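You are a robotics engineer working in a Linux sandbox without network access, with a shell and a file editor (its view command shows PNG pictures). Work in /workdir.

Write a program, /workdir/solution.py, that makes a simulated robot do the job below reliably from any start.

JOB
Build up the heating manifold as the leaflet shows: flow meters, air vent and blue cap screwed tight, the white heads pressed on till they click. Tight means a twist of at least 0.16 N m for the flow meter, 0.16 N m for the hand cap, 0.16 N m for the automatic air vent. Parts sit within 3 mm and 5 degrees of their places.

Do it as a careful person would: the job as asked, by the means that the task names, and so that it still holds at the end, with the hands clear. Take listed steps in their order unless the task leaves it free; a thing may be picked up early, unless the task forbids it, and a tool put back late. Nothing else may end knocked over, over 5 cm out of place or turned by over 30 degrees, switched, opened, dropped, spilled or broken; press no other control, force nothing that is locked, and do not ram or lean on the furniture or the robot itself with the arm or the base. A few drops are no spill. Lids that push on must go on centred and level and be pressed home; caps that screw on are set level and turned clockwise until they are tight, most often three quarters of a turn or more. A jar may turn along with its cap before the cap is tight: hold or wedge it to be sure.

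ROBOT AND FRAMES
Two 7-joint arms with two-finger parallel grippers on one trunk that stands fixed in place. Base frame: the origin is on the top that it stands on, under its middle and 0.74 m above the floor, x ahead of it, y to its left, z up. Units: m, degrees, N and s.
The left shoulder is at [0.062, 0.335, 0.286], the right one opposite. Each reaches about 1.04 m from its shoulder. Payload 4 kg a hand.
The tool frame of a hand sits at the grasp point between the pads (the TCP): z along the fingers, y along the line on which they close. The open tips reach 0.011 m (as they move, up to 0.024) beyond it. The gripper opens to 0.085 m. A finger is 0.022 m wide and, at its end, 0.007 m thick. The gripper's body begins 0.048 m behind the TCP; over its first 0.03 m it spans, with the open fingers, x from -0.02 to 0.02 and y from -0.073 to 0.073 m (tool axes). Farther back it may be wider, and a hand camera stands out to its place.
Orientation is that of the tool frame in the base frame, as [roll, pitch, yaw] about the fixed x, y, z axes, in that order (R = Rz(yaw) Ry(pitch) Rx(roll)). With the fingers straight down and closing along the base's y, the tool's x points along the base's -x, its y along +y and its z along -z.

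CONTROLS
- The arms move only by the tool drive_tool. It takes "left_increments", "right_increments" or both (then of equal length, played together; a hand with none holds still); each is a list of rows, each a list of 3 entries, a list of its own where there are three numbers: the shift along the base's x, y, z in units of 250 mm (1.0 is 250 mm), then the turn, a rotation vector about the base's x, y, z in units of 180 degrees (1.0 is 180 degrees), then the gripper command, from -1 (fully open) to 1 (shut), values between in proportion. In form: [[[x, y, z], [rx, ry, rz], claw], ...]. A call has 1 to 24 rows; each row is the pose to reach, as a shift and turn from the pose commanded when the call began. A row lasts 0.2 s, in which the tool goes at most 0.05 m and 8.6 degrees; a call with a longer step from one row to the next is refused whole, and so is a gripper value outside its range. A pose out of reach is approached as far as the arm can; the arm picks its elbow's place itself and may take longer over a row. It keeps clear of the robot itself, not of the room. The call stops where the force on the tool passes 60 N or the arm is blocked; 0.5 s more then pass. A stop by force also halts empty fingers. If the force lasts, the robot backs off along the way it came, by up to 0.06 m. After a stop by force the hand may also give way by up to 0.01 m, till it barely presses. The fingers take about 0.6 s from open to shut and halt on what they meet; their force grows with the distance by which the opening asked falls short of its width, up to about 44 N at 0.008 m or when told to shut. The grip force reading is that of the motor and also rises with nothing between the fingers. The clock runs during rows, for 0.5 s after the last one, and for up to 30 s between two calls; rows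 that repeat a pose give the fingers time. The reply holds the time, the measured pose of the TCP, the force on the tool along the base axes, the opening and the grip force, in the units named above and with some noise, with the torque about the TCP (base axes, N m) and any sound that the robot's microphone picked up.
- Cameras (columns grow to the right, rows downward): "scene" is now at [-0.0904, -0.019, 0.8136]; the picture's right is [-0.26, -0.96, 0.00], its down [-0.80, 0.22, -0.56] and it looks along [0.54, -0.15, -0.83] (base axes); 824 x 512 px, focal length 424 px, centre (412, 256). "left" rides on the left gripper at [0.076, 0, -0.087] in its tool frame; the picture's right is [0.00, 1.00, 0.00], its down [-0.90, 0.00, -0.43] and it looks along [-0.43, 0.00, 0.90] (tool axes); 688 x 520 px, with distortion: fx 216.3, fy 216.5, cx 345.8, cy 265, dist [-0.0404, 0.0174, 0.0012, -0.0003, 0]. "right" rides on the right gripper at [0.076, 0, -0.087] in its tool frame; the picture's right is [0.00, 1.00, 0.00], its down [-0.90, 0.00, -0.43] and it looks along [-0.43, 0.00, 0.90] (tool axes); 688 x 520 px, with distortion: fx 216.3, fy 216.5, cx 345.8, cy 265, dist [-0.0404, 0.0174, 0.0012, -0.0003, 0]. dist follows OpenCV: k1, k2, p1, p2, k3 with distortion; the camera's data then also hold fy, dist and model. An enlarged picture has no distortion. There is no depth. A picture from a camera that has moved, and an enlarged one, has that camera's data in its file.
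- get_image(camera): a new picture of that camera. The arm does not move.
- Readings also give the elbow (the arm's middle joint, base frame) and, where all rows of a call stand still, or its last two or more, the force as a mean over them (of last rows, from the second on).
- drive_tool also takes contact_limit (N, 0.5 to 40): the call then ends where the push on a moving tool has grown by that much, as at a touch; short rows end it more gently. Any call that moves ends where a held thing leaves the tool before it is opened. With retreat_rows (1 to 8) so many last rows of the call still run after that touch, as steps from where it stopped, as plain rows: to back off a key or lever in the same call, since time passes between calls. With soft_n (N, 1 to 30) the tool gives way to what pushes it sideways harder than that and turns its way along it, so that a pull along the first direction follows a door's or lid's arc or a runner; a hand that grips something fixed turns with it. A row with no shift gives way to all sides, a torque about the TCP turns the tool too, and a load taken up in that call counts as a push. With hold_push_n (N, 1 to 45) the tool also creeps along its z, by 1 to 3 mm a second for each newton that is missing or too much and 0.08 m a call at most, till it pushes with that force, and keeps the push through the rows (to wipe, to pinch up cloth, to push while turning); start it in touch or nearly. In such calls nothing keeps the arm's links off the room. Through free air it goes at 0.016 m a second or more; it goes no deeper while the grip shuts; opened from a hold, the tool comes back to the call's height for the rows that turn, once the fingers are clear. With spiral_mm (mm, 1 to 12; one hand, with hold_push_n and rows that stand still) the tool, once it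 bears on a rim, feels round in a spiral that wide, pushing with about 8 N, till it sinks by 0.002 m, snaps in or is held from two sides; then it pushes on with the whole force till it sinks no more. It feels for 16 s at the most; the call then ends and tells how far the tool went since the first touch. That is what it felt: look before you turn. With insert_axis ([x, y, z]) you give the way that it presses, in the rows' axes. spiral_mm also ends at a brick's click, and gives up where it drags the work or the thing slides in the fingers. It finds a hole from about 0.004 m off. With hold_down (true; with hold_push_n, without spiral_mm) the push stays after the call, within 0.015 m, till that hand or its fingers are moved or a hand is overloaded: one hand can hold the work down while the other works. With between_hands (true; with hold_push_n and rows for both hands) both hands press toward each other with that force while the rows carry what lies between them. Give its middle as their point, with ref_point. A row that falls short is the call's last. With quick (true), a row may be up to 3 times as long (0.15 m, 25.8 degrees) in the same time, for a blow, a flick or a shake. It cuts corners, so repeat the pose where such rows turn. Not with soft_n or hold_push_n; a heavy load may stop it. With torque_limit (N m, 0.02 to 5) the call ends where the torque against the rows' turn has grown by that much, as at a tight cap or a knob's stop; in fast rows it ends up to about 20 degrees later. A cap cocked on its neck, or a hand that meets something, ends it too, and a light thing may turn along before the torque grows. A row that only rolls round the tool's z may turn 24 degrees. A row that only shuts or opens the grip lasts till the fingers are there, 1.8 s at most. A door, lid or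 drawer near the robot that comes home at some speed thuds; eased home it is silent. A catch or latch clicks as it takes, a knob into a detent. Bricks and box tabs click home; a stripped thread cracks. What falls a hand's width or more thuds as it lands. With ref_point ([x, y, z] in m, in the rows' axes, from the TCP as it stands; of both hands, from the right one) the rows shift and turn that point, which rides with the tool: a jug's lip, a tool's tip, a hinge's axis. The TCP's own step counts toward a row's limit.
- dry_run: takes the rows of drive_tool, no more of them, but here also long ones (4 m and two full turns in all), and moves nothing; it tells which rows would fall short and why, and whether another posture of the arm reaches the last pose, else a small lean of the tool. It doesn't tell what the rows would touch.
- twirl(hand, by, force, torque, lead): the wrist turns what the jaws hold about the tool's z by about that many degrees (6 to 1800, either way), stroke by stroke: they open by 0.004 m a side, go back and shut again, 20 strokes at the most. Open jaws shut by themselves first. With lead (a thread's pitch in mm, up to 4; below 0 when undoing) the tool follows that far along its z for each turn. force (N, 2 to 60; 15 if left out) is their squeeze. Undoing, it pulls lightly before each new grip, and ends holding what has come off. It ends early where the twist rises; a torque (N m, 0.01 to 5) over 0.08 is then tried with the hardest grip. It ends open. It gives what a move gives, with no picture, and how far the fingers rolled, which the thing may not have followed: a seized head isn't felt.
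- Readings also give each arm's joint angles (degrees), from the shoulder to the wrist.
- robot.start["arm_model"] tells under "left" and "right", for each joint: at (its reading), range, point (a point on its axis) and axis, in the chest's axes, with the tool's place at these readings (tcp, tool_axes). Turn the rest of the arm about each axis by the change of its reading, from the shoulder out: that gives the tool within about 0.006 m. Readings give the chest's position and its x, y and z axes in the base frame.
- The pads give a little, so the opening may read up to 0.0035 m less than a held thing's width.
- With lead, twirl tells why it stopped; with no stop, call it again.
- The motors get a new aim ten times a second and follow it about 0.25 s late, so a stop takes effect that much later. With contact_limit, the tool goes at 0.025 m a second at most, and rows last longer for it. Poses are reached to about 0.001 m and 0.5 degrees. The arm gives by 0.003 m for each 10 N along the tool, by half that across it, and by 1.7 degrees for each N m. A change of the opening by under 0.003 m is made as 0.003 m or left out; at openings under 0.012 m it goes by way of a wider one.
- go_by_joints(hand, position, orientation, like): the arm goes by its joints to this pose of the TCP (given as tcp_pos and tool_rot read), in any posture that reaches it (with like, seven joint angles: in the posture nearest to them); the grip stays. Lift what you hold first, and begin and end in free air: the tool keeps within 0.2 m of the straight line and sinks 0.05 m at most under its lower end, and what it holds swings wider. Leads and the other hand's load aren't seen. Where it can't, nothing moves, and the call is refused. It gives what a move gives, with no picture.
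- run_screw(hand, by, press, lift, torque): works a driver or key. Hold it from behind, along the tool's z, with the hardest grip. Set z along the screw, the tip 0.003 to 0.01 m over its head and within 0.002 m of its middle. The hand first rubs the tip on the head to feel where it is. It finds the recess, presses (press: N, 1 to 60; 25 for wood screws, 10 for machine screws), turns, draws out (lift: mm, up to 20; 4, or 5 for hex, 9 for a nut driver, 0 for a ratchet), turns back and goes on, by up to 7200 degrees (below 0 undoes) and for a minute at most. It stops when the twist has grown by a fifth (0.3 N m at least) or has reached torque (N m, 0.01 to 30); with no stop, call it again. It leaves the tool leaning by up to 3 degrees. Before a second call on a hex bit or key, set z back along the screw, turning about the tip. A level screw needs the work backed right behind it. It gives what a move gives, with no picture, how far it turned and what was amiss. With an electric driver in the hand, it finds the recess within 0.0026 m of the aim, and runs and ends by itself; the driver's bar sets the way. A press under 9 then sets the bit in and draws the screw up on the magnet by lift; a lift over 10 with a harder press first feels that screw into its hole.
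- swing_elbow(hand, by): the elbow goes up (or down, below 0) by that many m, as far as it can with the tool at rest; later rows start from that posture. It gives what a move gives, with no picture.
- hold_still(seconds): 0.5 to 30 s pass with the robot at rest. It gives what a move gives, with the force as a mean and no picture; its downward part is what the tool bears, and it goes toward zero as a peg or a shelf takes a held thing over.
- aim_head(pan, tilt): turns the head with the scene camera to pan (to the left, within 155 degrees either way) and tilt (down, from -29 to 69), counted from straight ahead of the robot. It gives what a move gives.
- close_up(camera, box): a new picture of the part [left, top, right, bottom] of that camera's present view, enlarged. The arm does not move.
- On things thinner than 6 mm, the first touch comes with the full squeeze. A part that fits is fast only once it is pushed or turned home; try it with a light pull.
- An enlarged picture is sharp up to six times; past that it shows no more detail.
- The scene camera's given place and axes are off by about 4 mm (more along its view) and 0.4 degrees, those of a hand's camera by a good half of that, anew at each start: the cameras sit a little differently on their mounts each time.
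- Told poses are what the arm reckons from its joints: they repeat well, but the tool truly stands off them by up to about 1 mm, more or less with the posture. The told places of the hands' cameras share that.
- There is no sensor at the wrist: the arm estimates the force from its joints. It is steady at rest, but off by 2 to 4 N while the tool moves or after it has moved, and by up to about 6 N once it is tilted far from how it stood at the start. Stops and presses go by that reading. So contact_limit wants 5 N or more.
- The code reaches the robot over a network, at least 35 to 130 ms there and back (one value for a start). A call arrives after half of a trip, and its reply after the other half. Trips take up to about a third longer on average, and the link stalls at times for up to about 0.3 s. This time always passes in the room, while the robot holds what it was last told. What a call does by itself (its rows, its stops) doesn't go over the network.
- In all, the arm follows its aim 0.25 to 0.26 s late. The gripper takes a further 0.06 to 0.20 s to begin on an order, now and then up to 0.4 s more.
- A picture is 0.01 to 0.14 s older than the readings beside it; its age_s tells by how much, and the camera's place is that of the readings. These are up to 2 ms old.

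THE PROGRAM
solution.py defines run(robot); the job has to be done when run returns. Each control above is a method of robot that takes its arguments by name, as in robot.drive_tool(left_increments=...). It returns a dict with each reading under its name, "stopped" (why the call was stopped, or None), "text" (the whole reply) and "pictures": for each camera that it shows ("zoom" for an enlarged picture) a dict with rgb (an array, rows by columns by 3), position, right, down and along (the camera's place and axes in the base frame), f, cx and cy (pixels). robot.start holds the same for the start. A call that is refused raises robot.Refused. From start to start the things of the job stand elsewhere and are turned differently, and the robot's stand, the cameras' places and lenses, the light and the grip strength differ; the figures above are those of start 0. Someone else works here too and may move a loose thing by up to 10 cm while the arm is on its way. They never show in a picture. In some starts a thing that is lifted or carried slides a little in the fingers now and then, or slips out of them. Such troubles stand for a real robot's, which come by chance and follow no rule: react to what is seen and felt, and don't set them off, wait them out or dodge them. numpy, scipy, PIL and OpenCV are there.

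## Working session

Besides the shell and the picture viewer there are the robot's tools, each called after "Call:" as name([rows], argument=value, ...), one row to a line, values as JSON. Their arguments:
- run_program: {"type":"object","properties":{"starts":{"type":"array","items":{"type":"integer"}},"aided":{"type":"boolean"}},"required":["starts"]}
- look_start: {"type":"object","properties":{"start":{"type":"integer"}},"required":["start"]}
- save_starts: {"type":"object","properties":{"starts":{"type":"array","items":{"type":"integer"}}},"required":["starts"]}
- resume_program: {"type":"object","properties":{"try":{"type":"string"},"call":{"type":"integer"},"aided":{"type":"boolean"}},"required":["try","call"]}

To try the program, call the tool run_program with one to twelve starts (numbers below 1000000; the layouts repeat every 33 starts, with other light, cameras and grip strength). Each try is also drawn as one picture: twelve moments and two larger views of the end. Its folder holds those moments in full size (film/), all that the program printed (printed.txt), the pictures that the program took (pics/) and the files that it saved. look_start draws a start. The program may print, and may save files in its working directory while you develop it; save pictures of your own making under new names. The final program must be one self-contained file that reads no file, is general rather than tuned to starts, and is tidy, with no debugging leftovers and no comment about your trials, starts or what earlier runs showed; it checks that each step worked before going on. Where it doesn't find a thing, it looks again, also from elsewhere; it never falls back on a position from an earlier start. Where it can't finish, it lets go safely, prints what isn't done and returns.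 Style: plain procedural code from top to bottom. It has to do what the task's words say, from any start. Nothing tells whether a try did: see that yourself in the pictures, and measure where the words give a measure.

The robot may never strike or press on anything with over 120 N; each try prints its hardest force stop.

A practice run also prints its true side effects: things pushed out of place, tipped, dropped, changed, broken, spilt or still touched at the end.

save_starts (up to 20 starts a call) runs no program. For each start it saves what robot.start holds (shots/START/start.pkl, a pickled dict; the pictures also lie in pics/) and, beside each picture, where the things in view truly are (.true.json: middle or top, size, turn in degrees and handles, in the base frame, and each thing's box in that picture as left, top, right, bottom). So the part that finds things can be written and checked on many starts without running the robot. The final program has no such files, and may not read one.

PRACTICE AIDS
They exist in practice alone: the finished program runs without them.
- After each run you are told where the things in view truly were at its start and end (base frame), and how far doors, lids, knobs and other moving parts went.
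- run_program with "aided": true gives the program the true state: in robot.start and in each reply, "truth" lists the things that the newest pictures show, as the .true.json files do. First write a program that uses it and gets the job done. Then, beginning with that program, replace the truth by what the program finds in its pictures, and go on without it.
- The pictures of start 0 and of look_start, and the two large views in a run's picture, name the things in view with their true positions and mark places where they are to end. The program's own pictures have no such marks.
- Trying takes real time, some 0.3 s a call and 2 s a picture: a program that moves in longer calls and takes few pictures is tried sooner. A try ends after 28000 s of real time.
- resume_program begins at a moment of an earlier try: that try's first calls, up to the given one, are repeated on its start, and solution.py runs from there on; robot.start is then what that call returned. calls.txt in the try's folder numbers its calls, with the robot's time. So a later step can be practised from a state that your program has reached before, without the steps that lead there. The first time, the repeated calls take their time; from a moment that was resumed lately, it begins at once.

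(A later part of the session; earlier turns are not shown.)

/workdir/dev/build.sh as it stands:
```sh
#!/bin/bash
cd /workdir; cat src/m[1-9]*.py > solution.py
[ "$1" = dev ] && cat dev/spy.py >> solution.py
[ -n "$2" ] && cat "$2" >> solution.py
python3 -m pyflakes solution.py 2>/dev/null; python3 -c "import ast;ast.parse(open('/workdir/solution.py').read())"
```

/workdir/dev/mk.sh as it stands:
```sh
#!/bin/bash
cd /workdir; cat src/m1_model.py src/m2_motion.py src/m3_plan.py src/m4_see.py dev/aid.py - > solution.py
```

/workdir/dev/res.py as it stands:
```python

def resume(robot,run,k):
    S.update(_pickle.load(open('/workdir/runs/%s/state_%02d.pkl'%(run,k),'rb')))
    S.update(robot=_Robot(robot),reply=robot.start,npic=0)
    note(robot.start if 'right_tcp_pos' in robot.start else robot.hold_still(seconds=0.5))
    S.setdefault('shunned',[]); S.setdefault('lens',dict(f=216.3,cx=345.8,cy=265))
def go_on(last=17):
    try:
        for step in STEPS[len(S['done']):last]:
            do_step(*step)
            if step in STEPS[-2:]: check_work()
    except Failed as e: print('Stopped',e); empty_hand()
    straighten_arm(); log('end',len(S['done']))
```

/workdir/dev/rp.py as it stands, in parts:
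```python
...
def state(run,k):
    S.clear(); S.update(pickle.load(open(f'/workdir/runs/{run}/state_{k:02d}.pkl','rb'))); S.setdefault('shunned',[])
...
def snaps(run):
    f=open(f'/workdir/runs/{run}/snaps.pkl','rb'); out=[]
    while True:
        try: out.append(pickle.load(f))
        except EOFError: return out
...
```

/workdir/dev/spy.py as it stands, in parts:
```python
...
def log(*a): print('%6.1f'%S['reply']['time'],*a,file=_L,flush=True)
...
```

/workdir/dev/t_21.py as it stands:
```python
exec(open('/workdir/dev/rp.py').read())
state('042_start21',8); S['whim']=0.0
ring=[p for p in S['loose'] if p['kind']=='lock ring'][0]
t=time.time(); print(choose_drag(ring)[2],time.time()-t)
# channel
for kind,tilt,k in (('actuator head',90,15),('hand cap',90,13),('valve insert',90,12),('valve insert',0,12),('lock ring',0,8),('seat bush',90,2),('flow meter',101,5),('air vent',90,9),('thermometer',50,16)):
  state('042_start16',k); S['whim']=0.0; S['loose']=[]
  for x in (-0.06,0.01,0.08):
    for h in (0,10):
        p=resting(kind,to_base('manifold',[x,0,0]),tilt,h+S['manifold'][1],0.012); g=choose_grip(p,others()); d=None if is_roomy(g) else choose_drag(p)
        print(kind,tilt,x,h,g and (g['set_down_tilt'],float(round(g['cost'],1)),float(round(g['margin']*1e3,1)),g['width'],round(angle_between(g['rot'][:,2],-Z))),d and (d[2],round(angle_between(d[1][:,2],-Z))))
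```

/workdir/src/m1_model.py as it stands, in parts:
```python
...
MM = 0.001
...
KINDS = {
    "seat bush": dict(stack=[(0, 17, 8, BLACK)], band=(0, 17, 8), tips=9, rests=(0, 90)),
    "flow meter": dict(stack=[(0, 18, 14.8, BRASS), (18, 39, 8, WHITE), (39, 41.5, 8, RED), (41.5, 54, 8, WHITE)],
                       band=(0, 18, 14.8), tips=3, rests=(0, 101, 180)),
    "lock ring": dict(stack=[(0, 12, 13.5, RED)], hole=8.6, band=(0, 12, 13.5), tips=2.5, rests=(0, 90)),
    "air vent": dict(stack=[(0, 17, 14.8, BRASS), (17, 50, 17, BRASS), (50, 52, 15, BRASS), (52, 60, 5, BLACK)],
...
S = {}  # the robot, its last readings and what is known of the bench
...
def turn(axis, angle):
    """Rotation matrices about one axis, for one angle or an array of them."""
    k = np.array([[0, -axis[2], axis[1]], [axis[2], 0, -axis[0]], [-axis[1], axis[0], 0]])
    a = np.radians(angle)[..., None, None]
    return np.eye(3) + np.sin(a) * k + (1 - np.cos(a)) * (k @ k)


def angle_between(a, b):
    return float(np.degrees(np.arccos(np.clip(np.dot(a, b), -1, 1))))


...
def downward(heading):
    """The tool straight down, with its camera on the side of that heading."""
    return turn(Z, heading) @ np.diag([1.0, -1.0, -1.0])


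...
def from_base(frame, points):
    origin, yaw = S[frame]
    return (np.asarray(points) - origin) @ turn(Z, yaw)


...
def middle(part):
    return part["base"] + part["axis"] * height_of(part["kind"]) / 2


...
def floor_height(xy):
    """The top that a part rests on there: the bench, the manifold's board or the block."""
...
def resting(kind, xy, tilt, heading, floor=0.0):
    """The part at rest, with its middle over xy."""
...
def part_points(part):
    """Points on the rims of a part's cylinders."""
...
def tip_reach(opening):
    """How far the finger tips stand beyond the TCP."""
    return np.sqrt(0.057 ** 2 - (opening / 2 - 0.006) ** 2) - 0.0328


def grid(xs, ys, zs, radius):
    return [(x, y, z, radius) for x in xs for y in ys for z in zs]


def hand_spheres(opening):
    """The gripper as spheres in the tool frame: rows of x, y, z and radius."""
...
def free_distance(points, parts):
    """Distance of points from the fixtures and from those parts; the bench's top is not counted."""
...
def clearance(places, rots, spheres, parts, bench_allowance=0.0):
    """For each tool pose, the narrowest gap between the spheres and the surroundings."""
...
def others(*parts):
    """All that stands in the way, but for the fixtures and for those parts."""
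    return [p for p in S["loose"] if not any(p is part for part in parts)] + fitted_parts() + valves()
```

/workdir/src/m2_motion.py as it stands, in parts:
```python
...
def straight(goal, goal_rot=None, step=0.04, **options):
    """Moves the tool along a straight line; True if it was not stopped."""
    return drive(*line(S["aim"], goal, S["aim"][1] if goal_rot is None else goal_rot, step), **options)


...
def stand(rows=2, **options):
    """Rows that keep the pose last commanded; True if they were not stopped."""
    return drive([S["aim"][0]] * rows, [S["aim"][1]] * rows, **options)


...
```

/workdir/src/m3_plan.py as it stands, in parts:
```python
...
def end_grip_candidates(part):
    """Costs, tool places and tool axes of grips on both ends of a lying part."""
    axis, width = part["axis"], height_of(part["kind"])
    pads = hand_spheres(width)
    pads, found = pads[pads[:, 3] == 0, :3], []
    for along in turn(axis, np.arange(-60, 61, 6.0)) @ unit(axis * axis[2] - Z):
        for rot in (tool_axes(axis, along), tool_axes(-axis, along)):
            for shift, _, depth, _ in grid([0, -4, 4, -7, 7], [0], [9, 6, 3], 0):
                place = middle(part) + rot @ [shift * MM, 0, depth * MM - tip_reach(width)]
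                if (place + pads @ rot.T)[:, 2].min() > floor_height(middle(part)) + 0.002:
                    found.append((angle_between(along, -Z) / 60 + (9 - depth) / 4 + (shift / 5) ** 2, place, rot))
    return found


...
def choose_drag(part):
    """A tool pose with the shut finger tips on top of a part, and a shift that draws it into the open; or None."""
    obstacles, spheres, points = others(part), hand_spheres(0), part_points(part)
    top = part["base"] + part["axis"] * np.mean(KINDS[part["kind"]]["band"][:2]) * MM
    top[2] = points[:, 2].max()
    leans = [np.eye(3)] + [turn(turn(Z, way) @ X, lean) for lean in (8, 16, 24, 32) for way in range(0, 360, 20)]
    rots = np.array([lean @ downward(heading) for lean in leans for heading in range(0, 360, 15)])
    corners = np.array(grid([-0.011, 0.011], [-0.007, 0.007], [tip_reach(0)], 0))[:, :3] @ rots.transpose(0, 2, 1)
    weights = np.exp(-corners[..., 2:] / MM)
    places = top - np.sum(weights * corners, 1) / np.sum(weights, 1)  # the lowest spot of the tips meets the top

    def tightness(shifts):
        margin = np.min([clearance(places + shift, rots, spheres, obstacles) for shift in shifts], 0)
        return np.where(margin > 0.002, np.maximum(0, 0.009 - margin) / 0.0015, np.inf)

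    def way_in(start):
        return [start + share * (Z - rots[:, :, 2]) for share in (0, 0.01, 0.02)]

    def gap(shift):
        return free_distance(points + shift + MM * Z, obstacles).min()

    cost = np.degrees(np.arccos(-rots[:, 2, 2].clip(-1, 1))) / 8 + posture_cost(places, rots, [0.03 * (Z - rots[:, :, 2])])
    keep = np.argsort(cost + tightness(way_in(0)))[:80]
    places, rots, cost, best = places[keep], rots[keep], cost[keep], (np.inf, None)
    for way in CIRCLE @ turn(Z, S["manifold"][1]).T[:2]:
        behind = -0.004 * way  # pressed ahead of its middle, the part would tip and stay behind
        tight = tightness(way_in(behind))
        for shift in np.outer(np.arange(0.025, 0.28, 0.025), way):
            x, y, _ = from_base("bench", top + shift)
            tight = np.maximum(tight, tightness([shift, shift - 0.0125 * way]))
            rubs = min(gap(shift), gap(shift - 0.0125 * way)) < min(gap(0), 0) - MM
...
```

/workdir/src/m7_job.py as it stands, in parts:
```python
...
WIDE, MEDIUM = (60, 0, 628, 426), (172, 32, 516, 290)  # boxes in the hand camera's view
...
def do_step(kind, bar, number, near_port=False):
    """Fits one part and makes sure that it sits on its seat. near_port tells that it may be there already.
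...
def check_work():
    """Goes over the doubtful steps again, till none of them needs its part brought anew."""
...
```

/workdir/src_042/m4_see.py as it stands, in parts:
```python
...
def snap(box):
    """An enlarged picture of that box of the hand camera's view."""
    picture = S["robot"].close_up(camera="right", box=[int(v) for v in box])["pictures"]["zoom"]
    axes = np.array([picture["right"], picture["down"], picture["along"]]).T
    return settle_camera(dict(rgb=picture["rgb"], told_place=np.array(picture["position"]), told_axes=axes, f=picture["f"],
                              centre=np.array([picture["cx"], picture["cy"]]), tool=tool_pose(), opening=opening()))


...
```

View /tmp/m.png

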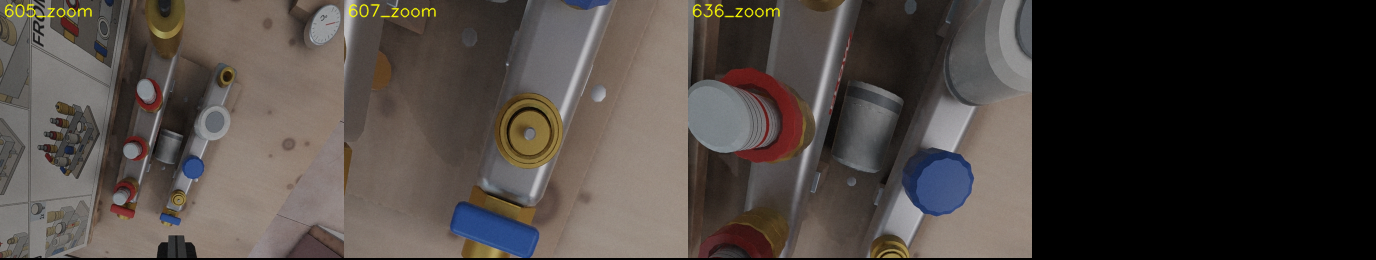

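```bash
cd /workdir; cat > dev/t_ch.py <<'E'
exec(open('/workdir/dev/rp.py').read())
state('042_start16',16); s=snaps('044_start16')[13]; S.update(s['S']); S['whim']=0.0
p=[p for p in S['loose'] if p['kind']=='actuator head'][0]
print(from_base('manifold',middle(p))*1e3,p['axis'],S['done'][-3:])
pts=part_points(p); ob=others(p)
for x in np.arange(-0.2,0.26,0.0125):
    print(round(x*1e3),round(free_distance(pts+x*X+MM*Z,ob).min()*1e3,1),end='; ')
t=time.time(); d=choose_drag(p); print(d,time.time()-t)
E
python3 dev/t_ch.py
```

```text
[10.41  3.2  31.  ] [-1.   -0.03  0.  ] [('valve insert', 'blue', 3), ('hand cap', 'blue', 2), ('actuator head', 'blue', 3)]
-200 44.0; -188 33.0; -175 20.6; -162 8.2; -150 1.0; -137 1.0; -125 1.0; -112 1.0; -100 1.0; -87 1.0; -75 1.0; -62 1.0; -50 1.0; -37 1.0; -25 1.0; -12 1.0; 0 1.0; 13 1.0; 25 1.0; 38 1.0; 50 1.0; 63 0.9; 75 0.9; 88 0.8; 100 0.8; 113 1.0; 125 1.0; 138 1.0; 150 3.3; 163 14.2; 175 26.6; 188 39.0; 200 43.6; 213 43.6; 225 43.5; 238 44.0; 250 44.0; None 5.377387285232544
```

```bash
cd /workdir; cat >> dev/t_ch.py <<'E'
spheres=hand_spheres(0); top=middle(p)+0.019*Z
res=[]
for lean in (0,4,8,12,16,20,24,32):
  for way in range(0,360,20):
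    for h in range(0,360,15):
      rot=turn(turn(Z,way)@X,lean)@downward(h)
      res.append((lean,way,h,rot))
rots=np.array([r[3] for r in res])
for dy in (0,-0.003,-0.006):
  places=top+dy*Y-tip_reach(0)*rots[:,:,2]+0.002*Z
  for name,xs in (('here',[0]),('+x',np.arange(0,0.2,0.0125)),('-x',-np.arange(0,0.2,0.0125))):
    m=np.min([clearance(places+x*X,rots,spheres,ob) for x in xs],0); i=np.argsort(-m)[:3]
    print(dy,name,[(res[k][:3],round(m[k]*1e3,1)) for k in i])
E
python3 dev/t_ch.py | tail -9
```

```text
0 here [((8, 320, 105), np.float64(5.7)), ((8, 320, 90), np.float64(5.6)), ((12, 300, 90), np.float64(5.5))]
0 +x [((8, 20, 270), np.float64(0.8)), ((8, 20, 90), np.float64(0.8)), ((8, 340, 270), np.float64(0.7))]
0 -x [((8, 320, 90), np.float64(5.6)), ((12, 300, 90), np.float64(4.9)), ((8, 320, 270), np.float64(4.7))]
-0.003 here [((4, 320, 90), np.float64(4.5)), ((8, 300, 90), np.float64(4.2)), ((8, 300, 105), np.float64(4.2))]
-0.003 +x [((4, 0, 90), np.float64(-0.2)), ((4, 340, 90), np.float64(-0.6)), ((8, 320, 90), np.float64(-0.7))]
-0.003 -x [((8, 300, 90), np.float64(4.2)), ((4, 320, 90), np.float64(3.9)), ((4, 340, 90), np.float64(3.8))]
-0.006 here [((4, 300, 90), np.float64(3.2)), ((8, 280, 75), np.float64(3.2)), ((4, 300, 105), np.float64(3.1))]
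-0.006 +x [((4, 320, 90), np.float64(-1.4)), ((4, 40, 90), np.float64(-1.5)), ((4, 340, 90), np.float64(-1.7))]
-0.006 -x [((4, 300, 90), np.float64(2.9)), ((4, 300, 270), np.float64(2.7)), ((8, 280, 90), np.float64(2.1))]
```

```bash
cd /workdir; python3 - <<'E'
def sub(p,old,new):
    s=open(p).read(); assert s.count(old)==1,(p,old,s.count(old)); open(p,'w').write(s.replace(old,new))
p='src/m3_plan.py'
sub(p,'''    weights = np.exp(-corners[..., 2:] / MM)
    places = top - np.sum(weights * corners, 1) / np.sum(weights, 1)  # the lowest spot of the tips meets the top
''','''    weights = np.exp(-corners[..., 2:] / MM * (abs(part["axis"][2]) > 0.9))
    places = top - np.sum(weights * corners, 1) / np.sum(weights, 1)  # a flat top meets the tips' lowest spot, a round one their middle
''')
E
python3 dev/t_ch.py | head -5 | cut -c1-100; sed -i 's/^spheres=hand.*/sys.exit()/' dev/t_ch.py; python3 dev/t_ch.py | tail -3 | cut -c1-2000 | rev | cut -c1-200 | rev;  python3 dev/t_21.py | cut -c1-120
```

```text
[10.41  3.2  31.  ] [-1.   -0.03  0.  ] [('valve insert', 'blue', 3), ('hand cap', 'blue', 2), ('act
-200 44.0; -188 33.0; -175 20.6; -162 8.2; -150 1.0; -137 1.0; -125 1.0; -112 1.0; -100 1.0; -87 1.0
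       [ 0.99, -0.  ,  0.11],
       [ 0.11,  0.09, -0.99]]), array([-0.17,  0.  ,  0.  ])) 6.686178922653198
0 here [((8, 320, 105), np.float64(5.7)), ((8, 320, 90), np.float64(5.6)), ((12, 300, 90), np.float6
[-0.04  0.06  0.  ] 4.515643358230591
actuator head 90 -0.06 0 None None
actuator head 90 -0.06 10 None (array([-0.1,  0. ,  0. ]), 8)
actuator head 90 0.01 0 None (array([ 0.02, -0.  ,  0.  ]), 8)
actuator head 90 0.01 10 None (array([ 0.02, -0.  ,  0.  ]), 8)
actuator head 90 0.08 0 (90, 15.2, 1.3, 0.048, 12) (array([ 0.2, -0. ,  0. ]), 16)
actuator head 90 0.08 10 None (array([ 0.12, -0.  ,  0.  ]), 16)
hand cap 90 -0.06 0 None (array([ 0.25, -0.  ,  0.  ]), 16)
hand cap 90 -0.06 10 None (array([ 0.25, -0.  ,  0.  ]), 16)
hand cap 90 0.01 0 (90, 15.6, 1.1, 0.028, 18) (array([ 0.2, -0. ,  0. ]), 16)
hand cap 90 0.01 10 None (array([ 0.2, -0. ,  0. ]), 16)
hand cap 90 0.08 0 None (array([ 0.2, -0. ,  0. ]), 16)
hand cap 90 0.08 10 None (array([ 0.2, -0. ,  0. ]), 16)
valve insert 90 -0.06 0 None None
valve insert 90 -0.06 10 None None
valve insert 90 0.01 0 None None
valve insert 90 0.01 10 None None
valve insert 90 0.08 0 None None
valve insert 90 0.08 10 None None
valve insert 0 -0.06 0 None (array([-0.02,  0.  ,  0.  ]), 24)
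valve insert 0 -0.06 10 None (array([-0.02,  0.  ,  0.  ]), 24)
valve insert 0 0.01 0 None (array([ 0.27, -0.  ,  0.  ]), 24)
valve insert 0 0.01 10 None (array([ 0.27, -0.  ,  0.  ]), 24)
valve insert 0 0.08 0 None (array([ 0.2, -0. ,  0. ]), 24)
valve insert 0 0.08 10 None (array([ 0.2, -0. ,  0. ]), 24)
lock ring 0 -0.06 0 None (array([ 0.25, -0.  ,  0.  ]), 24)
lock ring 0 -0.06 10 None (array([ 0.25, -0.  ,  0.  ]), 24)
lock ring 0 0.01 0 None (array([ 0.17, -0.  ,  0.  ]), 24)
lock ring 0 0.01 10 None (array([ 0.17, -0.  ,  0.  ]), 24)
lock ring 0 0.08 0 None (array([ 0.12, -0.  ,  0.  ]), 16)
lock ring 0 0.08 10 None (array([ 0.12, -0.  ,  0.  ]), 16)
seat bush 90 -0.06 0 (90, 14.6, 4.6, 0.017, 6) None
seat bush 90 -0.06 10 (90, 19.6, 1.0, 0.017, 6) (array([ 0.25, -0.  ,  0.  ]), 8)
seat bush 90 0.01 0 (90, 13.5, 4.3, 0.017, 0) None
seat bush 90 0.01 10 (90, 14.7, 3.1, 0.017, 6) None
seat bush 90 0.08 0 (90, 14.0, 4.7, 0.017, 0) None
seat bush 90 0.08 10 (90, 14.7, 3.1, 0.017, 6) None
flow meter 101 -0.06 0 None (array([-0.1,  0. ,  0. ]), 8)
flow meter 101 -0.06 10 None (array([-0.1,  0. ,  0. ]), 8)
flow meter 101 0.01 0 (101, 14.6, 2.9, 0.054, 13) None
flow meter 101 0.01 10 (101, 15.5, 2.4, 0.054, 16) None
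flow meter 101 0.08 0 (101, 14.6, 4.7, 0.054, 13) None
flow meter 101 0.08 10 (101, 17.3, 1.1, 0.054, 13) (array([ 0.15, -0.  ,  0.  ]), 0)
air vent 90 -0.06 0 None (array([ 0.25, -0.  ,  0.  ]), 16)
air vent 90 -0.06 10 None (array([ 0.25, -0.  ,  0.  ]), 16)
air vent 90 0.01 0 (90, 15.9, 1.1, 0.06, 18) (array([ 0.17, -0.  ,  0.  ]), 16)
air vent 90 0.01 10 None (array([ 0.17, -0.  ,  0.  ]), 16)
air vent 90 0.08 0 (90, 16.2, 1.1, 0.06, 18) (array([ 0.12, -0.  ,  0.  ]), 8)
air vent 90 0.08 10 None (array([ 0.12, -0.  ,  0.  ]), 8)
thermometer 50 -0.06 0 None None
thermometer 50 -0.06 10 None None
thermometer 50 0.01 0 None (array([ 0.02, -0.  ,  0.  ]), 8)
thermometer 50 0.01 10 None (array([ 0.02, -0.  ,  0.  ]), 8)
thermometer 50 0.08 0 None (array([ 0.1, -0. ,  0. ]), 16)
thermometer 50 0.08 10 None (array([ 0.1, -0. ,  0. ]), 16)bash: rev: command not found
bash: rev: command not found
```

```bash
cd /workdir; python3 - <<'E'
def sub(p,old,new):
    s=open(p).read(); assert s.count(old)==1,(p,old,s.count(old)); open(p,'w').write(s.replace(old,new))
p='src/m3_plan.py'
sub(p,'''    weights = np.exp(-corners[..., 2:] / MM * (abs(part["axis"][2]) > 0.9))
    places = top - np.sum(weights * corners, 1) / np.sum(weights, 1)  # a flat top meets the tips' lowest spot, a round one their middle
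''','''    weights = np.exp(-corners[..., 2:] / MM)
    places = top - np.sum(weights * corners, 1) / np.sum(weights, 1)  # the lowest spot of the tips meets the top
    if abs(part["axis"][2]) < 0.9:  # a round top may meet their middle as well
        places, rots = np.vstack([places, top - corners.mean(1)]), np.vstack([rots, rots])
''')
sub(p,'keep = np.argsort(cost + tightness(way_in(0)))[:80]','keep = np.argsort(cost + tightness(way_in(0)))[:120]')
E
python3 dev/t_ch.py | tail -1 | tail -c 100;  python3 dev/t_21.py | cut -c1-120 | grep -c "None None"
cat > /tmp/x16.py <<'E'
exec(open('/workdir/dev/res.py').read())
_sv=survey
def survey():
    S['ns']=S.get('ns',0)+1
    if S['ns']>4: raise SystemExit
    _sv()
def run(robot):
    resume(robot,'042_start16',16)
    try: check_work(); go_on()
    except (Failed,SystemExit) as e: print('Stopped',e)
E
dev/build.sh dev /tmp/x16.py
```

```text
       [ 0.11,  0.09, -0.99]]), array([-0.17,  0.  ,  0.  ])) 10.692809104919434
0
```

Call:
resume_program(try="042_start16", call=551, aided=true)

```text
start 16: the program ran to its end; ended at 1790 s after 133 calls; force stops 0; side effects: none; picture: runs/045_start16/film.png
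truly, at the start (base frame, m): heating manifold middle [0.474, -0.17, 0.053], turned 0.0 degrees; seat bush middle [0.222, -0.375, 0.009], turned 59.0 degrees; lock ring middle [0.32, -0.356, 0.006], turned 8.0 degrees; valve insert middle [0.568, -0.28, 0.011], turned -162.0 degrees; seat bush middle [0.208, -0.419, 0.009], turned -61.0 degrees; lock ring middle [0.329, -0.29, 0.006], turned -95.0 degrees; valve insert middle [0.405, -0.37, 0.011], turned -122.0 degrees; seat bush middle [0.631, -0.4, 0.009], turned -49.0 degrees; lock ring middle [0.5, -0.3, 0.006], turned 70.0 degrees; valve insert middle [0.494, -0.357, 0.011], turned 99.0 degrees; dial thermometer middle [0.692, -0.315, 0.016], turned 146.0 degrees; flow meter middle [0.391, -0.297, 0.013], turned -77.0 degrees; flow meter middle [0.247, -0.287, 0.013], turned -179.0 degrees; flow meter middle [0.244, -0.132, 0.013], turned 40.0 degrees; actuator head middle [0.566, -0.354, 0.019], turned 56.0 degrees; actuator head middle [0.743, -0.214, 0.019], turned 73.0 degrees
truly, at the end (base frame, m): heating manifold middle [0.474, -0.17, 0.053], turned 0.0 degrees; lock ring middle [0.526, -0.13, 0.123], turned 14.0 degrees; lock ring middle [0.469, -0.13, 0.123], turned -90.0 degrees; lock ring middle [0.41, -0.129, 0.123], turned 55.0 degrees; valve insert middle [0.41, -0.21, 0.073], turned 100.0 degrees; dial thermometer middle [0.692, -0.315, 0.016], turned 146.0 degrees; flow meter middle [0.41, -0.13, 0.126], turned -73.0 degrees; flow meter middle [0.468, -0.13, 0.126], turned -146.0 degrees; flow meter middle [0.526, -0.13, 0.126], turned -74.0 degrees; actuator head middle [0.434, -0.169, 0.032], turned -99.0 degrees; actuator head middle [0.526, -0.21, 0.097], turned -136.0 degrees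; hand cap middle [0.468, -0.21, 0.087], turned 148.0 degrees; automatic air vent middle [0.584, -0.13, 0.129], turned -72.0 degrees; heating manifold leaflet middle [0.472, 0.019, 0.203], turned 0.0 degrees; electric cross screwdriver middle [0.243, 0.441, 0.159], turned 180.0 degrees; way bar (green end pushed in: it drives in; red: o middle [0.243, 0.446, 0.108], slid to 0.005 (shut -0.005, open 0.005)
truly, parts that move: way bar (green end pushed in: it drives in; red: o slides from -5 (shut) to 5 (open) mm: 5 at the start, 5 to 5 on the way, 5 at the end; electric cross screwdriver shaft turns from 0 (shut) to 360 (open) degrees: -0 at the start, -0 to -0 on the way, -0 at the end
actuator head on blue port 1: no actuator head is to be found
actuator head on blue port 1: no actuator head is to be found
actuator head on blue port 1: no actuator head is to be found
Stopped
```

```bash
cd /workdir; cut -c1-180 runs/045_start16/log.txt | head -70
```

```text
1501.8 doubtful [('actuator head', 'blue', 1), ('actuator head', 'blue', 3)] pic 1
1501.8 == ('actuator head', 'blue', 1) call 2
1503.7 port blue 1 origin [ 467.6 -170.8    0. ] truth-est [0.4 0.8 0. ]
1506.9    #8 drive contact=7 [ 409.7 -210.5  137.2] F [0.8, -0.1, 1.7] w 0.0  
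1510.7 felt ('actuator head', 'blue', 1) [-7.7 -7.7]
1512.5 port blue 1 origin [ 467.6 -170.8    0. ] truth-est [0.4 0.8 0. ]
1512.5 FAILED no actuator head is to be found call 11 pic 3
1518.2 port blue 1 origin [ 467.6 -170.9    0. ] truth-est [0.4 0.9 0. ]
1534.6 survey 2 of 2 pic 12 thermometer@[-107.  124.] t0; head@[-321.  272.] t90
1544.6 look head@[-321.  272.] t90 -> head@[-321.  272.] t90 m0.81 truth-est [0. 1. 1.] tilt 90/90 pic 13
1544.6 drag head@[-321.  272.] t90
1544.6   plan lean 8 shift [-175.     0.5    0. ]
1560.9    #35 drive contact=6 [ 481.4 -170.6   75.1] F [1.0, -0.5, 2.6] w 0.0 touch 
1564.7    #36 drive hold_pu=5 insert_=[0, 0, -1] [ 481.5 -170.5   75. ] F [0.1, -0.7, 6.5] w 0.0  
1565.8    #37 drive hold_pu=5 insert_=[0, 0, -1] [ 386.  -170.3   63. ] F [1.0, -0.7, 1.5] w 0.0  
1571.2    #38 drive hold_pu=5 insert_=[0, 0, -1] [ 306.1 -170.7   54.7] F [1.3, -1.4, 2.1] w 0.0  
1578.8 look head@[-497.  272.] t90 -> None pic 14
1594.6 survey 2 of 2 pic 22 thermometer@[-108.  124.] t0; head@[-337.  268.] t90
1605.2 look head@[-337.  268.] t90 -> head@[-338.  265.] t90 m0.52 truth-est [0.6 3.8 1. ] tilt 91/90 pic 23
1605.2 drag head@[-338.  265.] t90
1605.2   plan lean 8 shift [-175.     0.5    0. ]
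1621.9    #61 drive contact=6 [ 467.7 -168.7   76. ] F [0.9, -0.7, 3.3] w 0.0 touch 
1625.5    #62 drive hold_pu=5 insert_=[0, 0, -1] [ 467.8 -168.7   75.9] F [0.7, -1.0, 4.9] w 0.0  
1626.7    #63 drive hold_pu=5 insert_=[0, 0, -1] [ 371.9 -168.1   62.8] F [1.3, 0.1, 2.4] w 0.0  
1632.1    #64 drive hold_pu=5 insert_=[0, 0, -1] [ 292.2 -169.2   55.5] F [1.3, -0.4, 1.3] w 0.0  
1639.2 look head@[-513.  264.] t90 -> None pic 24
1639.2 FAILED no actuator head is to be found call 67 pic 24
1643.3 port blue 1 origin [ 467.5 -171.     0. ] truth-est [0.5 1.  0. ]
1663.3 survey 2 of 2 pic 33 thermometer@[-108.  124.] t0; head@[-352.  268.] t90
1671.3 look head@[-352.  268.] t90 -> head@[-352.  268.] t90 m0.71 truth-est [0.  0.6 1. ] tilt 91/90 pic 34
1671.3 drag head@[-352.  268.] t90
1671.3   plan lean 8 shift [-175.     0.5    0. ]
1693.3    #93 drive contact=6 [ 453.5 -175.    75.4] F [0.0, -0.3, 2.9] w 0.0 touch 
1697.0    #94 drive hold_pu=5 insert_=[0, 0, -1] [ 453.7 -175.1   75.3] F [-0.1, -0.6, 5.0] w 0.0  
1698.2    #95 drive hold_pu=5 insert_=[0, 0, -1] [ 358.5 -175.3   65.3] F [1.6, -2.3, 1.1] w 0.0  
1703.5    #96 drive hold_pu=5 insert_=[0, 0, -1] [ 278.3 -173.5   60.7] F [2.0, -0.9, 1.2] w 0.0  
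1710.5 look head@[-528.  270.] t90 -> None pic 35
1729.2 survey 2 of 2 pic 43 thermometer@[-107.  124.] t0; head@[-359.  269.] t90
1736.4 look head@[-359.  269.] t90 -> head@[-359.  269.] t90 m0.74 truth-est [0.9 0.8 1. ] tilt 90/90 pic 44
1736.4 drag head@[-359.  269.] t90
1736.4   plan lean 8 shift [-150.     0.4    0. ]
1758.2    #121 drive contact=6 [ 447.7 -174.2   75.3] F [0.4, -0.2, 2.8] w 0.0 touch 
1761.7    #122 drive hold_pu=5 insert_=[0, 0, -1] [ 447.8 -174.2   75.3] F [0.3, -0.3, 4.7] w 0.0  
1762.9    #123 drive hold_pu=5 insert_=[0, 0, -1] [ 352.6 -173.5   64.1] F [1.4, -0.3, 1.7] w 0.0  
1768.3    #124 drive hold_pu=5 insert_=[0, 0, -1] [ 298.3 -174.1   62.8] F [1.8, -1.4, 0.9] w 0.0  
1772.6 straighten [78.6, 39.9, 82.1, 135.6, -57.9, 59.8, -32.0]
1774.2    #127 go_by  [ 499.8 -299.9  300.5] F [0.7, -1.4, 1.3] w 0.0  
1783.2 look head@[-508.  269.] t90 -> None pic 45
1783.2 FAILED no actuator head is to be found call 129 pic 45
1789.5 port blue 1 origin [ 467.8 -170.8    0. ] truth-est [0.2 0.8 0. ]
```

```bash
cd /workdir; grep -n "hold_push_n=5" src/m7_job.py; grep -h -A5 " drag " runs/034*/log.txt runs/038*/log.txt runs/042*/log.txt | cut -c1-150 | head -40
```

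```text
223:        stand(3, hold_push_n=5, insert_axis=[0, 0, -1])
224:        straight(S["aim"][0] + shift, step=0.004, hold_push_n=5, insert_axis=[0, 0, -1])
  88.2 drag ring@[-486.  327.] t0
  88.2   plan lean 32 shift [-20.7 -77.3   0. ]
  98.8    #37 drive contact=6 [357.1 -60.9  34.7] F [0.0, 0.4, 5.1] w 0.0  
 102.4    #38 drive hold_pu=5 insert_=[0, 0, -1] [357.1 -61.   34.7] F [0.1, 0.4, 5.4] w 0.0  
 103.6    #39 drive hold_pu=5 insert_=[0, 0, -1] [ 335.9 -138.    34.5] F [0.3, 0.1, 5.6] w 0.0  
 112.1 look ring@[-507.  251.] t0 -> ring@[-507.  250.] t0 q1.00 s0.85 truth-est [-0.7 -0.9  0. ] tilt 0/0 pic 16
--
  89.6 drag bush@[-173.  332.] t0
  89.6   plan lean 32 shift [ 40.  -69.3   0. ]
 101.3    #37 drive contact=6 [673.  -58.   39.7] F [-2.6, 0.3, 3.2] w 0.0  
 104.9    #38 drive hold_pu=5 insert_=[0, 0, -1] [673.1 -57.9  39.6] F [-3.8, 0.7, 5.5] w 0.0  
 106.0    #39 drive hold_pu=5 insert_=[0, 0, -1] [ 712.9 -126.6   39.8] F [-2.9, 2.2, 6.8] w 0.0  
 115.1 look bush@[-133.  265.] t0 -> bush@[-134.  263.] t0 q0.92 s0.85 truth-est [ 0.9 -0.5  0.5] tilt 0/0 pic 16
```

```bash
cd /workdir; python3 - <<'E'
def sub(p,old,new):
    s=open(p).read(); assert s.count(old)==1,(p,old,s.count(old)); open(p,'w').write(s.replace(old,new))
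p='src/m7_job.py'
sub(p,'''        stand(3, hold_push_n=5, insert_axis=[0, 0, -1])
        straight(S["aim"][0] + shift, step=0.004, hold_push_n=5, insert_axis=[0, 0, -1])
''','''        pressing = dict(hold_push_n=9 if floor_height(place) else 5, insert_axis=[0, 0, -1])
        stand(3, **pressing)
        straight(S["aim"][0] + shift, step=0.003, **pressing)
''')
E
cat > /tmp/x16.py <<'E'
exec(open('/workdir/dev/res.py').read())
_sv=survey
def survey():
    raise SystemExit
_dr=drive
def drive(places,rots,**o):
    if 'insert_axis' in o and len(places)>5:
        for k in range(0,len(places),6):
            d=S['aim'][0]-places[max(k-1,0)]; 
            _dr(np.array(places[k:k+6])+d*[0,0,1],rots[k:k+6],**o)
            if k in (6,18,30): snap(WIDE); log('head',[t['centre'] for t in S['truth'] if 'head' in t['name']])
        return True
    return _dr(places,rots,**o)
def run(robot):
    resume(robot,'042_start16',16)
    S['done'].remove(('actuator head','blue',1)); S['loose'].append(resting('actuator head',[0.478,-0.167],90,180,0.012))
    try: do_step('actuator head','blue',1); check_work(); go_on()
    except (Failed,SystemExit) as e: print('Stopped',e)
E
dev/build.sh dev /tmp/x16.py
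```

```text
(no output)
```

Call:
resume_program(try="042_start16", call=551, aided=true)

```text
start 16: the program ran to its end; ended at 1546 s after 24 calls; force stops 0; side effects: none; picture: runs/046_start16/film.png
truly, at the start (base frame, m): heating manifold middle [0.474, -0.17, 0.053], turned 0.0 degrees; seat bush middle [0.222, -0.375, 0.009], turned 59.0 degrees; lock ring middle [0.32, -0.356, 0.006], turned 8.0 degrees; valve insert middle [0.568, -0.28, 0.011], turned -162.0 degrees; seat bush middle [0.208, -0.419, 0.009], turned -61.0 degrees; lock ring middle [0.329, -0.29, 0.006], turned -95.0 degrees; valve insert middle [0.405, -0.37, 0.011], turned -122.0 degrees; seat bush middle [0.631, -0.4, 0.009], turned -49.0 degrees; lock ring middle [0.5, -0.3, 0.006], turned 70.0 degrees; valve insert middle [0.494, -0.357, 0.011], turned 99.0 degrees; dial thermometer middle [0.692, -0.315, 0.016], turned 146.0 degrees; flow meter middle [0.391, -0.297, 0.013], turned -77.0 degrees; flow meter middle [0.247, -0.287, 0.013], turned -179.0 degrees; flow meter middle [0.244, -0.132, 0.013], turned 40.0 degrees; actuator head middle [0.566, -0.354, 0.019], turned 56.0 degrees; actuator head middle [0.743, -0.214, 0.019], turned 73.0 degrees
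truly, at the end (base frame, m): heating manifold middle [0.474, -0.17, 0.053], turned 0.0 degrees; lock ring middle [0.526, -0.13, 0.123], turned 14.0 degrees; lock ring middle [0.469, -0.13, 0.123], turned -90.0 degrees; lock ring middle [0.41, -0.13, 0.123], turned 74.0 degrees; valve insert middle [0.41, -0.21, 0.073], turned 100.0 degrees; dial thermometer middle [0.692, -0.315, 0.016], turned 146.0 degrees; flow meter middle [0.41, -0.13, 0.126], turned -73.0 degrees; flow meter middle [0.468, -0.13, 0.126], turned -146.0 degrees; flow meter middle [0.526, -0.13, 0.126], turned -74.0 degrees; actuator head middle [0.457, -0.171, 0.032], turned -89.0 degrees; actuator head middle [0.526, -0.21, 0.097], turned -136.0 degrees; hand cap middle [0.468, -0.21, 0.087], turned 148.0 degrees; automatic air vent middle [0.584, -0.13, 0.129], turned -72.0 degrees; heating manifold leaflet middle [0.472, 0.019, 0.203], turned 0.0 degrees; electric cross screwdriver middle [0.243, 0.441, 0.159], turned 180.0 degrees; way bar (green end pushed in: it drives in; red: o middle [0.243, 0.446, 0.108], slid to 0.005 (shut -0.005, open 0.005)
truly, parts that move: way bar (green end pushed in: it drives in; red: o slides from -5 (shut) to 5 (open) mm: 5 at the start, 5 to 5 on the way, 5 at the end
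Stopped
```

```bash
cd /workdir; cut -c1-170 runs/046_start16/log.txt | head -70
```

```text
1500.2 == ('actuator head', 'blue', 1) call 0
1502.1 port blue 1 origin [ 467.6 -171.     0. ] truth-est [0.4 1.  0. ]
1503.8 look head@[-321.  273.] t90 -> head@[-321.  272.] t90 m0.86 truth-est [-0.1  1.2  1. ] tilt 90/90 pic 2
1503.8 drag head@[-321.  272.] t90
1503.8   plan lean 8 shift [-175.     0.5    0. ]
1520.0    #6 drive contact=6 [ 481.8 -171.1   74.9] F [1.1, -1.7, 2.7] w 0.0 touch 
1523.6    #7 drive hold_pu=9 insert_=[0, 0, -1] [ 481.8 -170.3   74.9] F [-1.1, -2.2, 10.5] w 0.0  
1524.8    #8 drive hold_pu=9 insert_=[0, 0, -1] [ 468.1 -171.6   74.9] F [5.7, -1.7, 7.2] w 0.0  
1526.5    #9 drive hold_pu=9 insert_=[0, 0, -1] [ 445.4 -170.6   74.6] F [4.6, -2.5, 9.8] w 0.0  
1528.3 head [[0.456, -0.168, 0.032], [0.526, -0.21, 0.097]]
1528.3    #11 drive hold_pu=9 insert_=[0, 0, -1] [ 425.7 -170.3   77.2] F [0.9, -2.1, 10.2] w 0.0  
1530.3    #12 drive hold_pu=9 insert_=[0, 0, -1] [ 408.7 -170.1   72. ] F [0.9, -1.2, 2.2] w 0.0  
1532.0 head [[0.457, -0.171, 0.032], [0.526, -0.21, 0.097]]
1532.0    #14 drive hold_pu=9 insert_=[0, 0, -1] [ 393.2 -170.6   62.2] F [2.0, -0.8, 1.3] w 0.0  
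1533.9    #15 drive hold_pu=9 insert_=[0, 0, -1] [ 375.2 -171.1   50.1] F [1.4, -1.3, 1.2] w 0.0  
1535.7 head [[0.457, -0.171, 0.032], [0.526, -0.21, 0.097]]
1535.7    #17 drive hold_pu=9 insert_=[0, 0, -1] [ 356.9 -170.3   40.2] F [1.0, -1.1, 1.0] w 0.0  
1537.5    #18 drive hold_pu=9 insert_=[0, 0, -1] [ 342.2 -170.7   37.7] F [4.8, -2.3, 8.9] w 0.0  
1539.2    #19 drive hold_pu=9 insert_=[0, 0, -1] [ 318.8 -170.    29.1] F [0.9, -1.3, 0.8] w 0.0  
1541.0    #20 drive hold_pu=9 insert_=[0, 0, -1] [ 310.4 -170.    25.2] F [5.5, -2.1, 8.5] w 0.0  
1545.7 look head@[-492.  272.] t90 -> None pic 6
```

```bash
cd /workdir; python3 - <<'E'
def sub(p,old,new):
    s=open(p).read(); assert s.count(old)==1,(p,old,s.count(old)); open(p,'w').write(s.replace(old,new))
p='src/m7_job.py'
sub(p,'''        pressing = dict(hold_push_n=9 if floor_height(place) else 5, insert_axis=[0, 0, -1])
''','''        pressing = dict(hold_push_n=6, insert_axis=[0, 0, -1])
''')
p='src/m3_plan.py'
sub(p,'''    pads, found = pads[pads[:, 3] == 0, :3], []
''','''    pads, found = pads[pads[:, 3] == 0, :3], []
    stack = [cylinder for cylinder in KINDS[part["kind"]]["stack"] if cylinder[1] > cylinder[0]]
    depths = [9, 6, 3] + [depth for depth in (0, -3, -6, -9) if depth > 6 - min(stack[0][2], stack[-1][2])]  # past its axis
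''')
sub(p,'''grid([0, -4, 4, -7, 7], [0], [9, 6, 3], 0):''','''grid([0, -4, 4, -7, 7], [0], depths, 0):''')
sub(p,'''angle_between(along, -Z) / 60 + (9 - depth) / 4 + (shift''','''angle_between(along, -Z) / 60 + (9 - depth) / 6 + (shift''')
E
sed -i 's/^t=time.time(); d=choose_drag(p).*/g=choose_grip(p,ob); print(); print(g)/' dev/t_ch.py; python3 dev/t_ch.py | tail -4;  python3 dev/t_21.py | cut -c1-120
```

```text
[10.41  3.2  31.  ] [-1.   -0.03  0.  ] [('valve insert', 'blue', 3), ('hand cap', 'blue', 2), ('actuator head', 'blue', 3)]
-200 44.0; -188 33.0; -175 20.6; -162 8.2; -150 1.0; -137 1.0; -125 1.0; -112 1.0; -100 1.0; -87 1.0; -75 1.0; -62 1.0; -50 1.0; -37 1.0; -25 1.0; -12 1.0; 0 1.0; 13 1.0; 25 1.0; 38 1.0; 50 1.0; 63 0.9; 75 0.9; 88 0.8; 100 0.8; 113 1.0; 125 1.0; 138 1.0; 150 3.3; 163 14.2; 175 26.6; 188 39.0; 200 43.6; 213 43.6; 225 43.5; 238 44.0; 250 44.0; 
None
[-0.04  0.06  0.  ] 5.597053289413452
actuator head 90 -0.06 0 None (array([ 0.02, -0.  ,  0.  ]), 8)
actuator head 90 -0.06 10 None (array([-0.1,  0. ,  0. ]), 8)
actuator head 90 0.01 0 None (array([ 0.27, -0.  ,  0.  ]), 16)
actuator head 90 0.01 10 None (array([ 0.2, -0. ,  0. ]), 16)
actuator head 90 0.08 0 (90, 15.0, 1.3, 0.048, 12) (array([ 0.2, -0. ,  0. ]), 16)
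actuator head 90 0.08 10 (90, 18.6, 1.9, 0.048, 12) (array([ 0.12, -0.  ,  0.  ]), 16)
hand cap 90 -0.06 0 None (array([-0.12,  0.  ,  0.  ]), 24)
hand cap 90 -0.06 10 None (array([-0.12,  0.  ,  0.  ]), 24)
hand cap 90 0.01 0 (90, 15.6, 3.3, 0.028, 18) None
hand cap 90 0.01 10 None (array([ 0.27, -0.  ,  0.  ]), 16)
hand cap 90 0.08 0 (90, 16.1, 1.4, 0.028, 12) (array([ 0.2, -0. ,  0. ]), 16)
hand cap 90 0.08 10 (90, 18.5, 1.7, 0.028, 12) (array([ 0.2, -0. ,  0. ]), 16)
valve insert 90 -0.06 0 None (array([ 0.02, -0.  ,  0.  ]), 24)
valve insert 90 -0.06 10 None (array([ 0.02, -0.  ,  0.  ]), 24)
valve insert 90 0.01 0 None (array([-0.02,  0.  ,  0.  ]), 24)
valve insert 90 0.01 10 None (array([ 0.02, -0.  ,  0.  ]), 24)
valve insert 90 0.08 0 None (array([-0.02,  0.  ,  0.  ]), 24)
valve insert 90 0.08 10 None (array([ 0.02, -0.  ,  0.  ]), 24)
valve insert 0 -0.06 0 None (array([-0.02,  0.  ,  0.  ]), 24)
valve insert 0 -0.06 10 None (array([-0.02,  0.  ,  0.  ]), 24)
valve insert 0 0.01 0 None (array([ 0.27, -0.  ,  0.  ]), 24)
valve insert 0 0.01 10 None (array([ 0.27, -0.  ,  0.  ]), 24)
valve insert 0 0.08 0 None (array([ 0.2, -0. ,  0. ]), 24)
valve insert 0 0.08 10 None (array([ 0.2, -0. ,  0. ]), 24)
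lock ring 0 -0.06 0 None (array([ 0.25, -0.  ,  0.  ]), 24)
lock ring 0 -0.06 10 None (array([ 0.25, -0.  ,  0.  ]), 24)
lock ring 0 0.01 0 None (array([ 0.17, -0.  ,  0.  ]), 24)
lock ring 0 0.01 10 None (array([ 0.17, -0.  ,  0.  ]), 24)
lock ring 0 0.08 0 None (array([ 0.12, -0.  ,  0.  ]), 16)
lock ring 0 0.08 10 None (array([ 0.12, -0.  ,  0.  ]), 16)
seat bush 90 -0.06 0 (90, 14.1, 4.6, 0.017, 6) None
seat bush 90 -0.06 10 (90, 19.1, 1.0, 0.017, 6) (array([ 0.25, -0.  ,  0.  ]), 8)
seat bush 90 0.01 0 (90, 12.3, 8.0, 0.017, 6) None
seat bush 90 0.01 10 (90, 14.2, 3.1, 0.017, 6) None
seat bush 90 0.08 0 (90, 12.5, 7.4, 0.017, 6) None
seat bush 90 0.08 10 (90, 14.2, 3.1, 0.017, 6) None
flow meter 101 -0.06 0 None (array([-0.1,  0. ,  0. ]), 8)
flow meter 101 -0.06 10 None (array([-0.1,  0. ,  0. ]), 16)
flow meter 101 0.01 0 (101, 14.1, 2.9, 0.054, 13) None
flow meter 101 0.01 10 (101, 15.0, 2.4, 0.054, 16) None
flow meter 101 0.08 0 (101, 12.9, 7.6, 0.054, 13) None
flow meter 101 0.08 10 (101, 16.8, 1.1, 0.054, 13) (array([ 0.15, -0.  ,  0.  ]), 0)
air vent 90 -0.06 0 None (array([ 0.25, -0.  ,  0.  ]), 16)
air vent 90 -0.06 10 None (array([ 0.25, -0.  ,  0.  ]), 16)
air vent 90 0.01 0 (90, 15.7, 3.1, 0.06, 18) None
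air vent 90 0.01 10 None (array([ 0.17, -0.  ,  0.  ]), 16)
air vent 90 0.08 0 (90, 16.0, 1.1, 0.06, 18) (array([ 0.12, -0.  ,  0.  ]), 8)
air vent 90 0.08 10 None (array([ 0.12, -0.  ,  0.  ]), 8)
thermometer 50 -0.06 0 None (array([-0.02,  0.  ,  0.  ]), 8)
thermometer 50 -0.06 10 None (array([-0.02,  0.  ,  0.  ]), 8)
thermometer 50 0.01 0 None (array([-0.02,  0.  ,  0.  ]), 8)
thermometer 50 0.01 10 None (array([ 0.02, -0.  ,  0.  ]), 8)
thermometer 50 0.08 0 None (array([ 0.1, -0. ,  0. ]), 16)
thermometer 50 0.08 10 None (array([ 0.1, -0. ,  0. ]), 16)
```

```bash
cd /workdir; cat > dev/t_ch2.py <<'E'
exec(open('/workdir/dev/rp.py').read())
state('042_start16',16); s=snaps('044_start16')[13]; S.update(s['S']); S['whim']=0.0
p=[p for p in S['loose'] if p['kind']=='actuator head'][0]; ob=others(p)
c=end_grip_candidates(p); pl=np.array([x[1] for x in c]); r=np.array([x[2] for x in c]); sp=hand_spheres(0.05)
m=clearance(pl,r,sp,ob,0.008)
for i in np.argsort(-m)[:8]:
    pts=pl[i]+sp[:,:3]@r[i].T; d=free_distance(pts,ob)-sp[:,3]; k=np.argsort(d)[:3]
    print(round(m[i]*1e3,1),'along',r[i][:,2],'x',r[i][:,0],'tcp',from_base('manifold',pl[i])*1e3,[((sp[j]*1e3).round().tolist(),round(d[j]*1e3,1)) for j in k])
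E
python3 dev/t_ch2.py | cut -c1-260
```

```text
-2.5 along [-0.01  0.21 -0.98] x [-0.03  0.98  0.21] tcp [10.4   3.75 62.08] [([55.0, 0.0, -98.0, 19.0], np.float64(-2.5)), ([-10.0, 30.0, -59.0, 11.0], np.float64(-1.7)), ([-8.0, 56.0, -53.0, 7.0], np.float64(1.9))]
-2.9 along [-0.01  0.21 -0.98] x [ 0.03 -0.98 -0.21] tcp [10.4   3.75 62.08] [([-42.0, 6.0, -95.0, 16.0], np.float64(-2.9)), ([10.0, -30.0, -59.0, 11.0], np.float64(-1.7)), ([-42.0, -6.0, -95.0, 16.0], np.float64(1.3))]
-3.8 along [-0.01  0.21 -0.98] x [ 0.03 -0.98 -0.21] tcp [10.46  1.44 58.52] [([-42.0, 6.0, -95.0, 16.0], np.float64(-3.8)), ([10.0, -30.0, -59.0, 11.0], np.float64(-3.6)), ([12.0, -25.0, -88.0, 24.0], np.float64(-1.5))]
-4.1 along [-0.01  0.21 -0.98] x [-0.03  0.98  0.21] tcp [10.48  0.82 61.45] [([-10.0, 30.0, -59.0, 11.0], np.float64(-4.1)), ([55.0, 0.0, -98.0, 19.0], np.float64(-2.9)), ([-8.0, 56.0, -53.0, 7.0], np.float64(-0.8))]
-4.1 along [-0.01  0.21 -0.98] x [ 0.03 -0.98 -0.21] tcp [10.48  0.82 61.45] [([10.0, -30.0, -59.0, 11.0], np.float64(-4.1)), ([-42.0, 6.0, -95.0, 16.0], np.float64(-1.5)), ([8.0, -56.0, -53.0, 7.0], np.float64(-0.8))]
-5.3 along [-0.    0.1  -0.99] x [-0.03  0.99  0.1 ] tcp [10.3   7.   61.85] [([55.0, 0.0, -98.0, 19.0], np.float64(-5.3)), ([12.0, 0.0, -88.0, 24.0], np.float64(-0.1)), ([0.0, 0.0, -112.0, 42.0], np.float64(1.0))]
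-5.5 along [-0.01  0.21 -0.98] x [-0.03  0.98  0.21] tcp [10.38  4.38 59.14] [([55.0, 0.0, -98.0, 19.0], np.float64(-5.5)), ([-10.0, 30.0, -59.0, 11.0], np.float64(-1.2)), ([-12.0, 25.0, -88.0, 24.0], np.float64(-0.3))]
-5.5 along [-0.01  0.21 -0.98] x [ 0.03 -0.98 -0.21] tcp [10.38  4.38 59.14] [([-42.0, 6.0, -95.0, 16.0], np.float64(-5.5)), ([10.0, -30.0, -59.0, 11.0], np.float64(-1.2)), ([-42.0, -6.0, -95.0, 16.0], np.float64(-0.7))]
```

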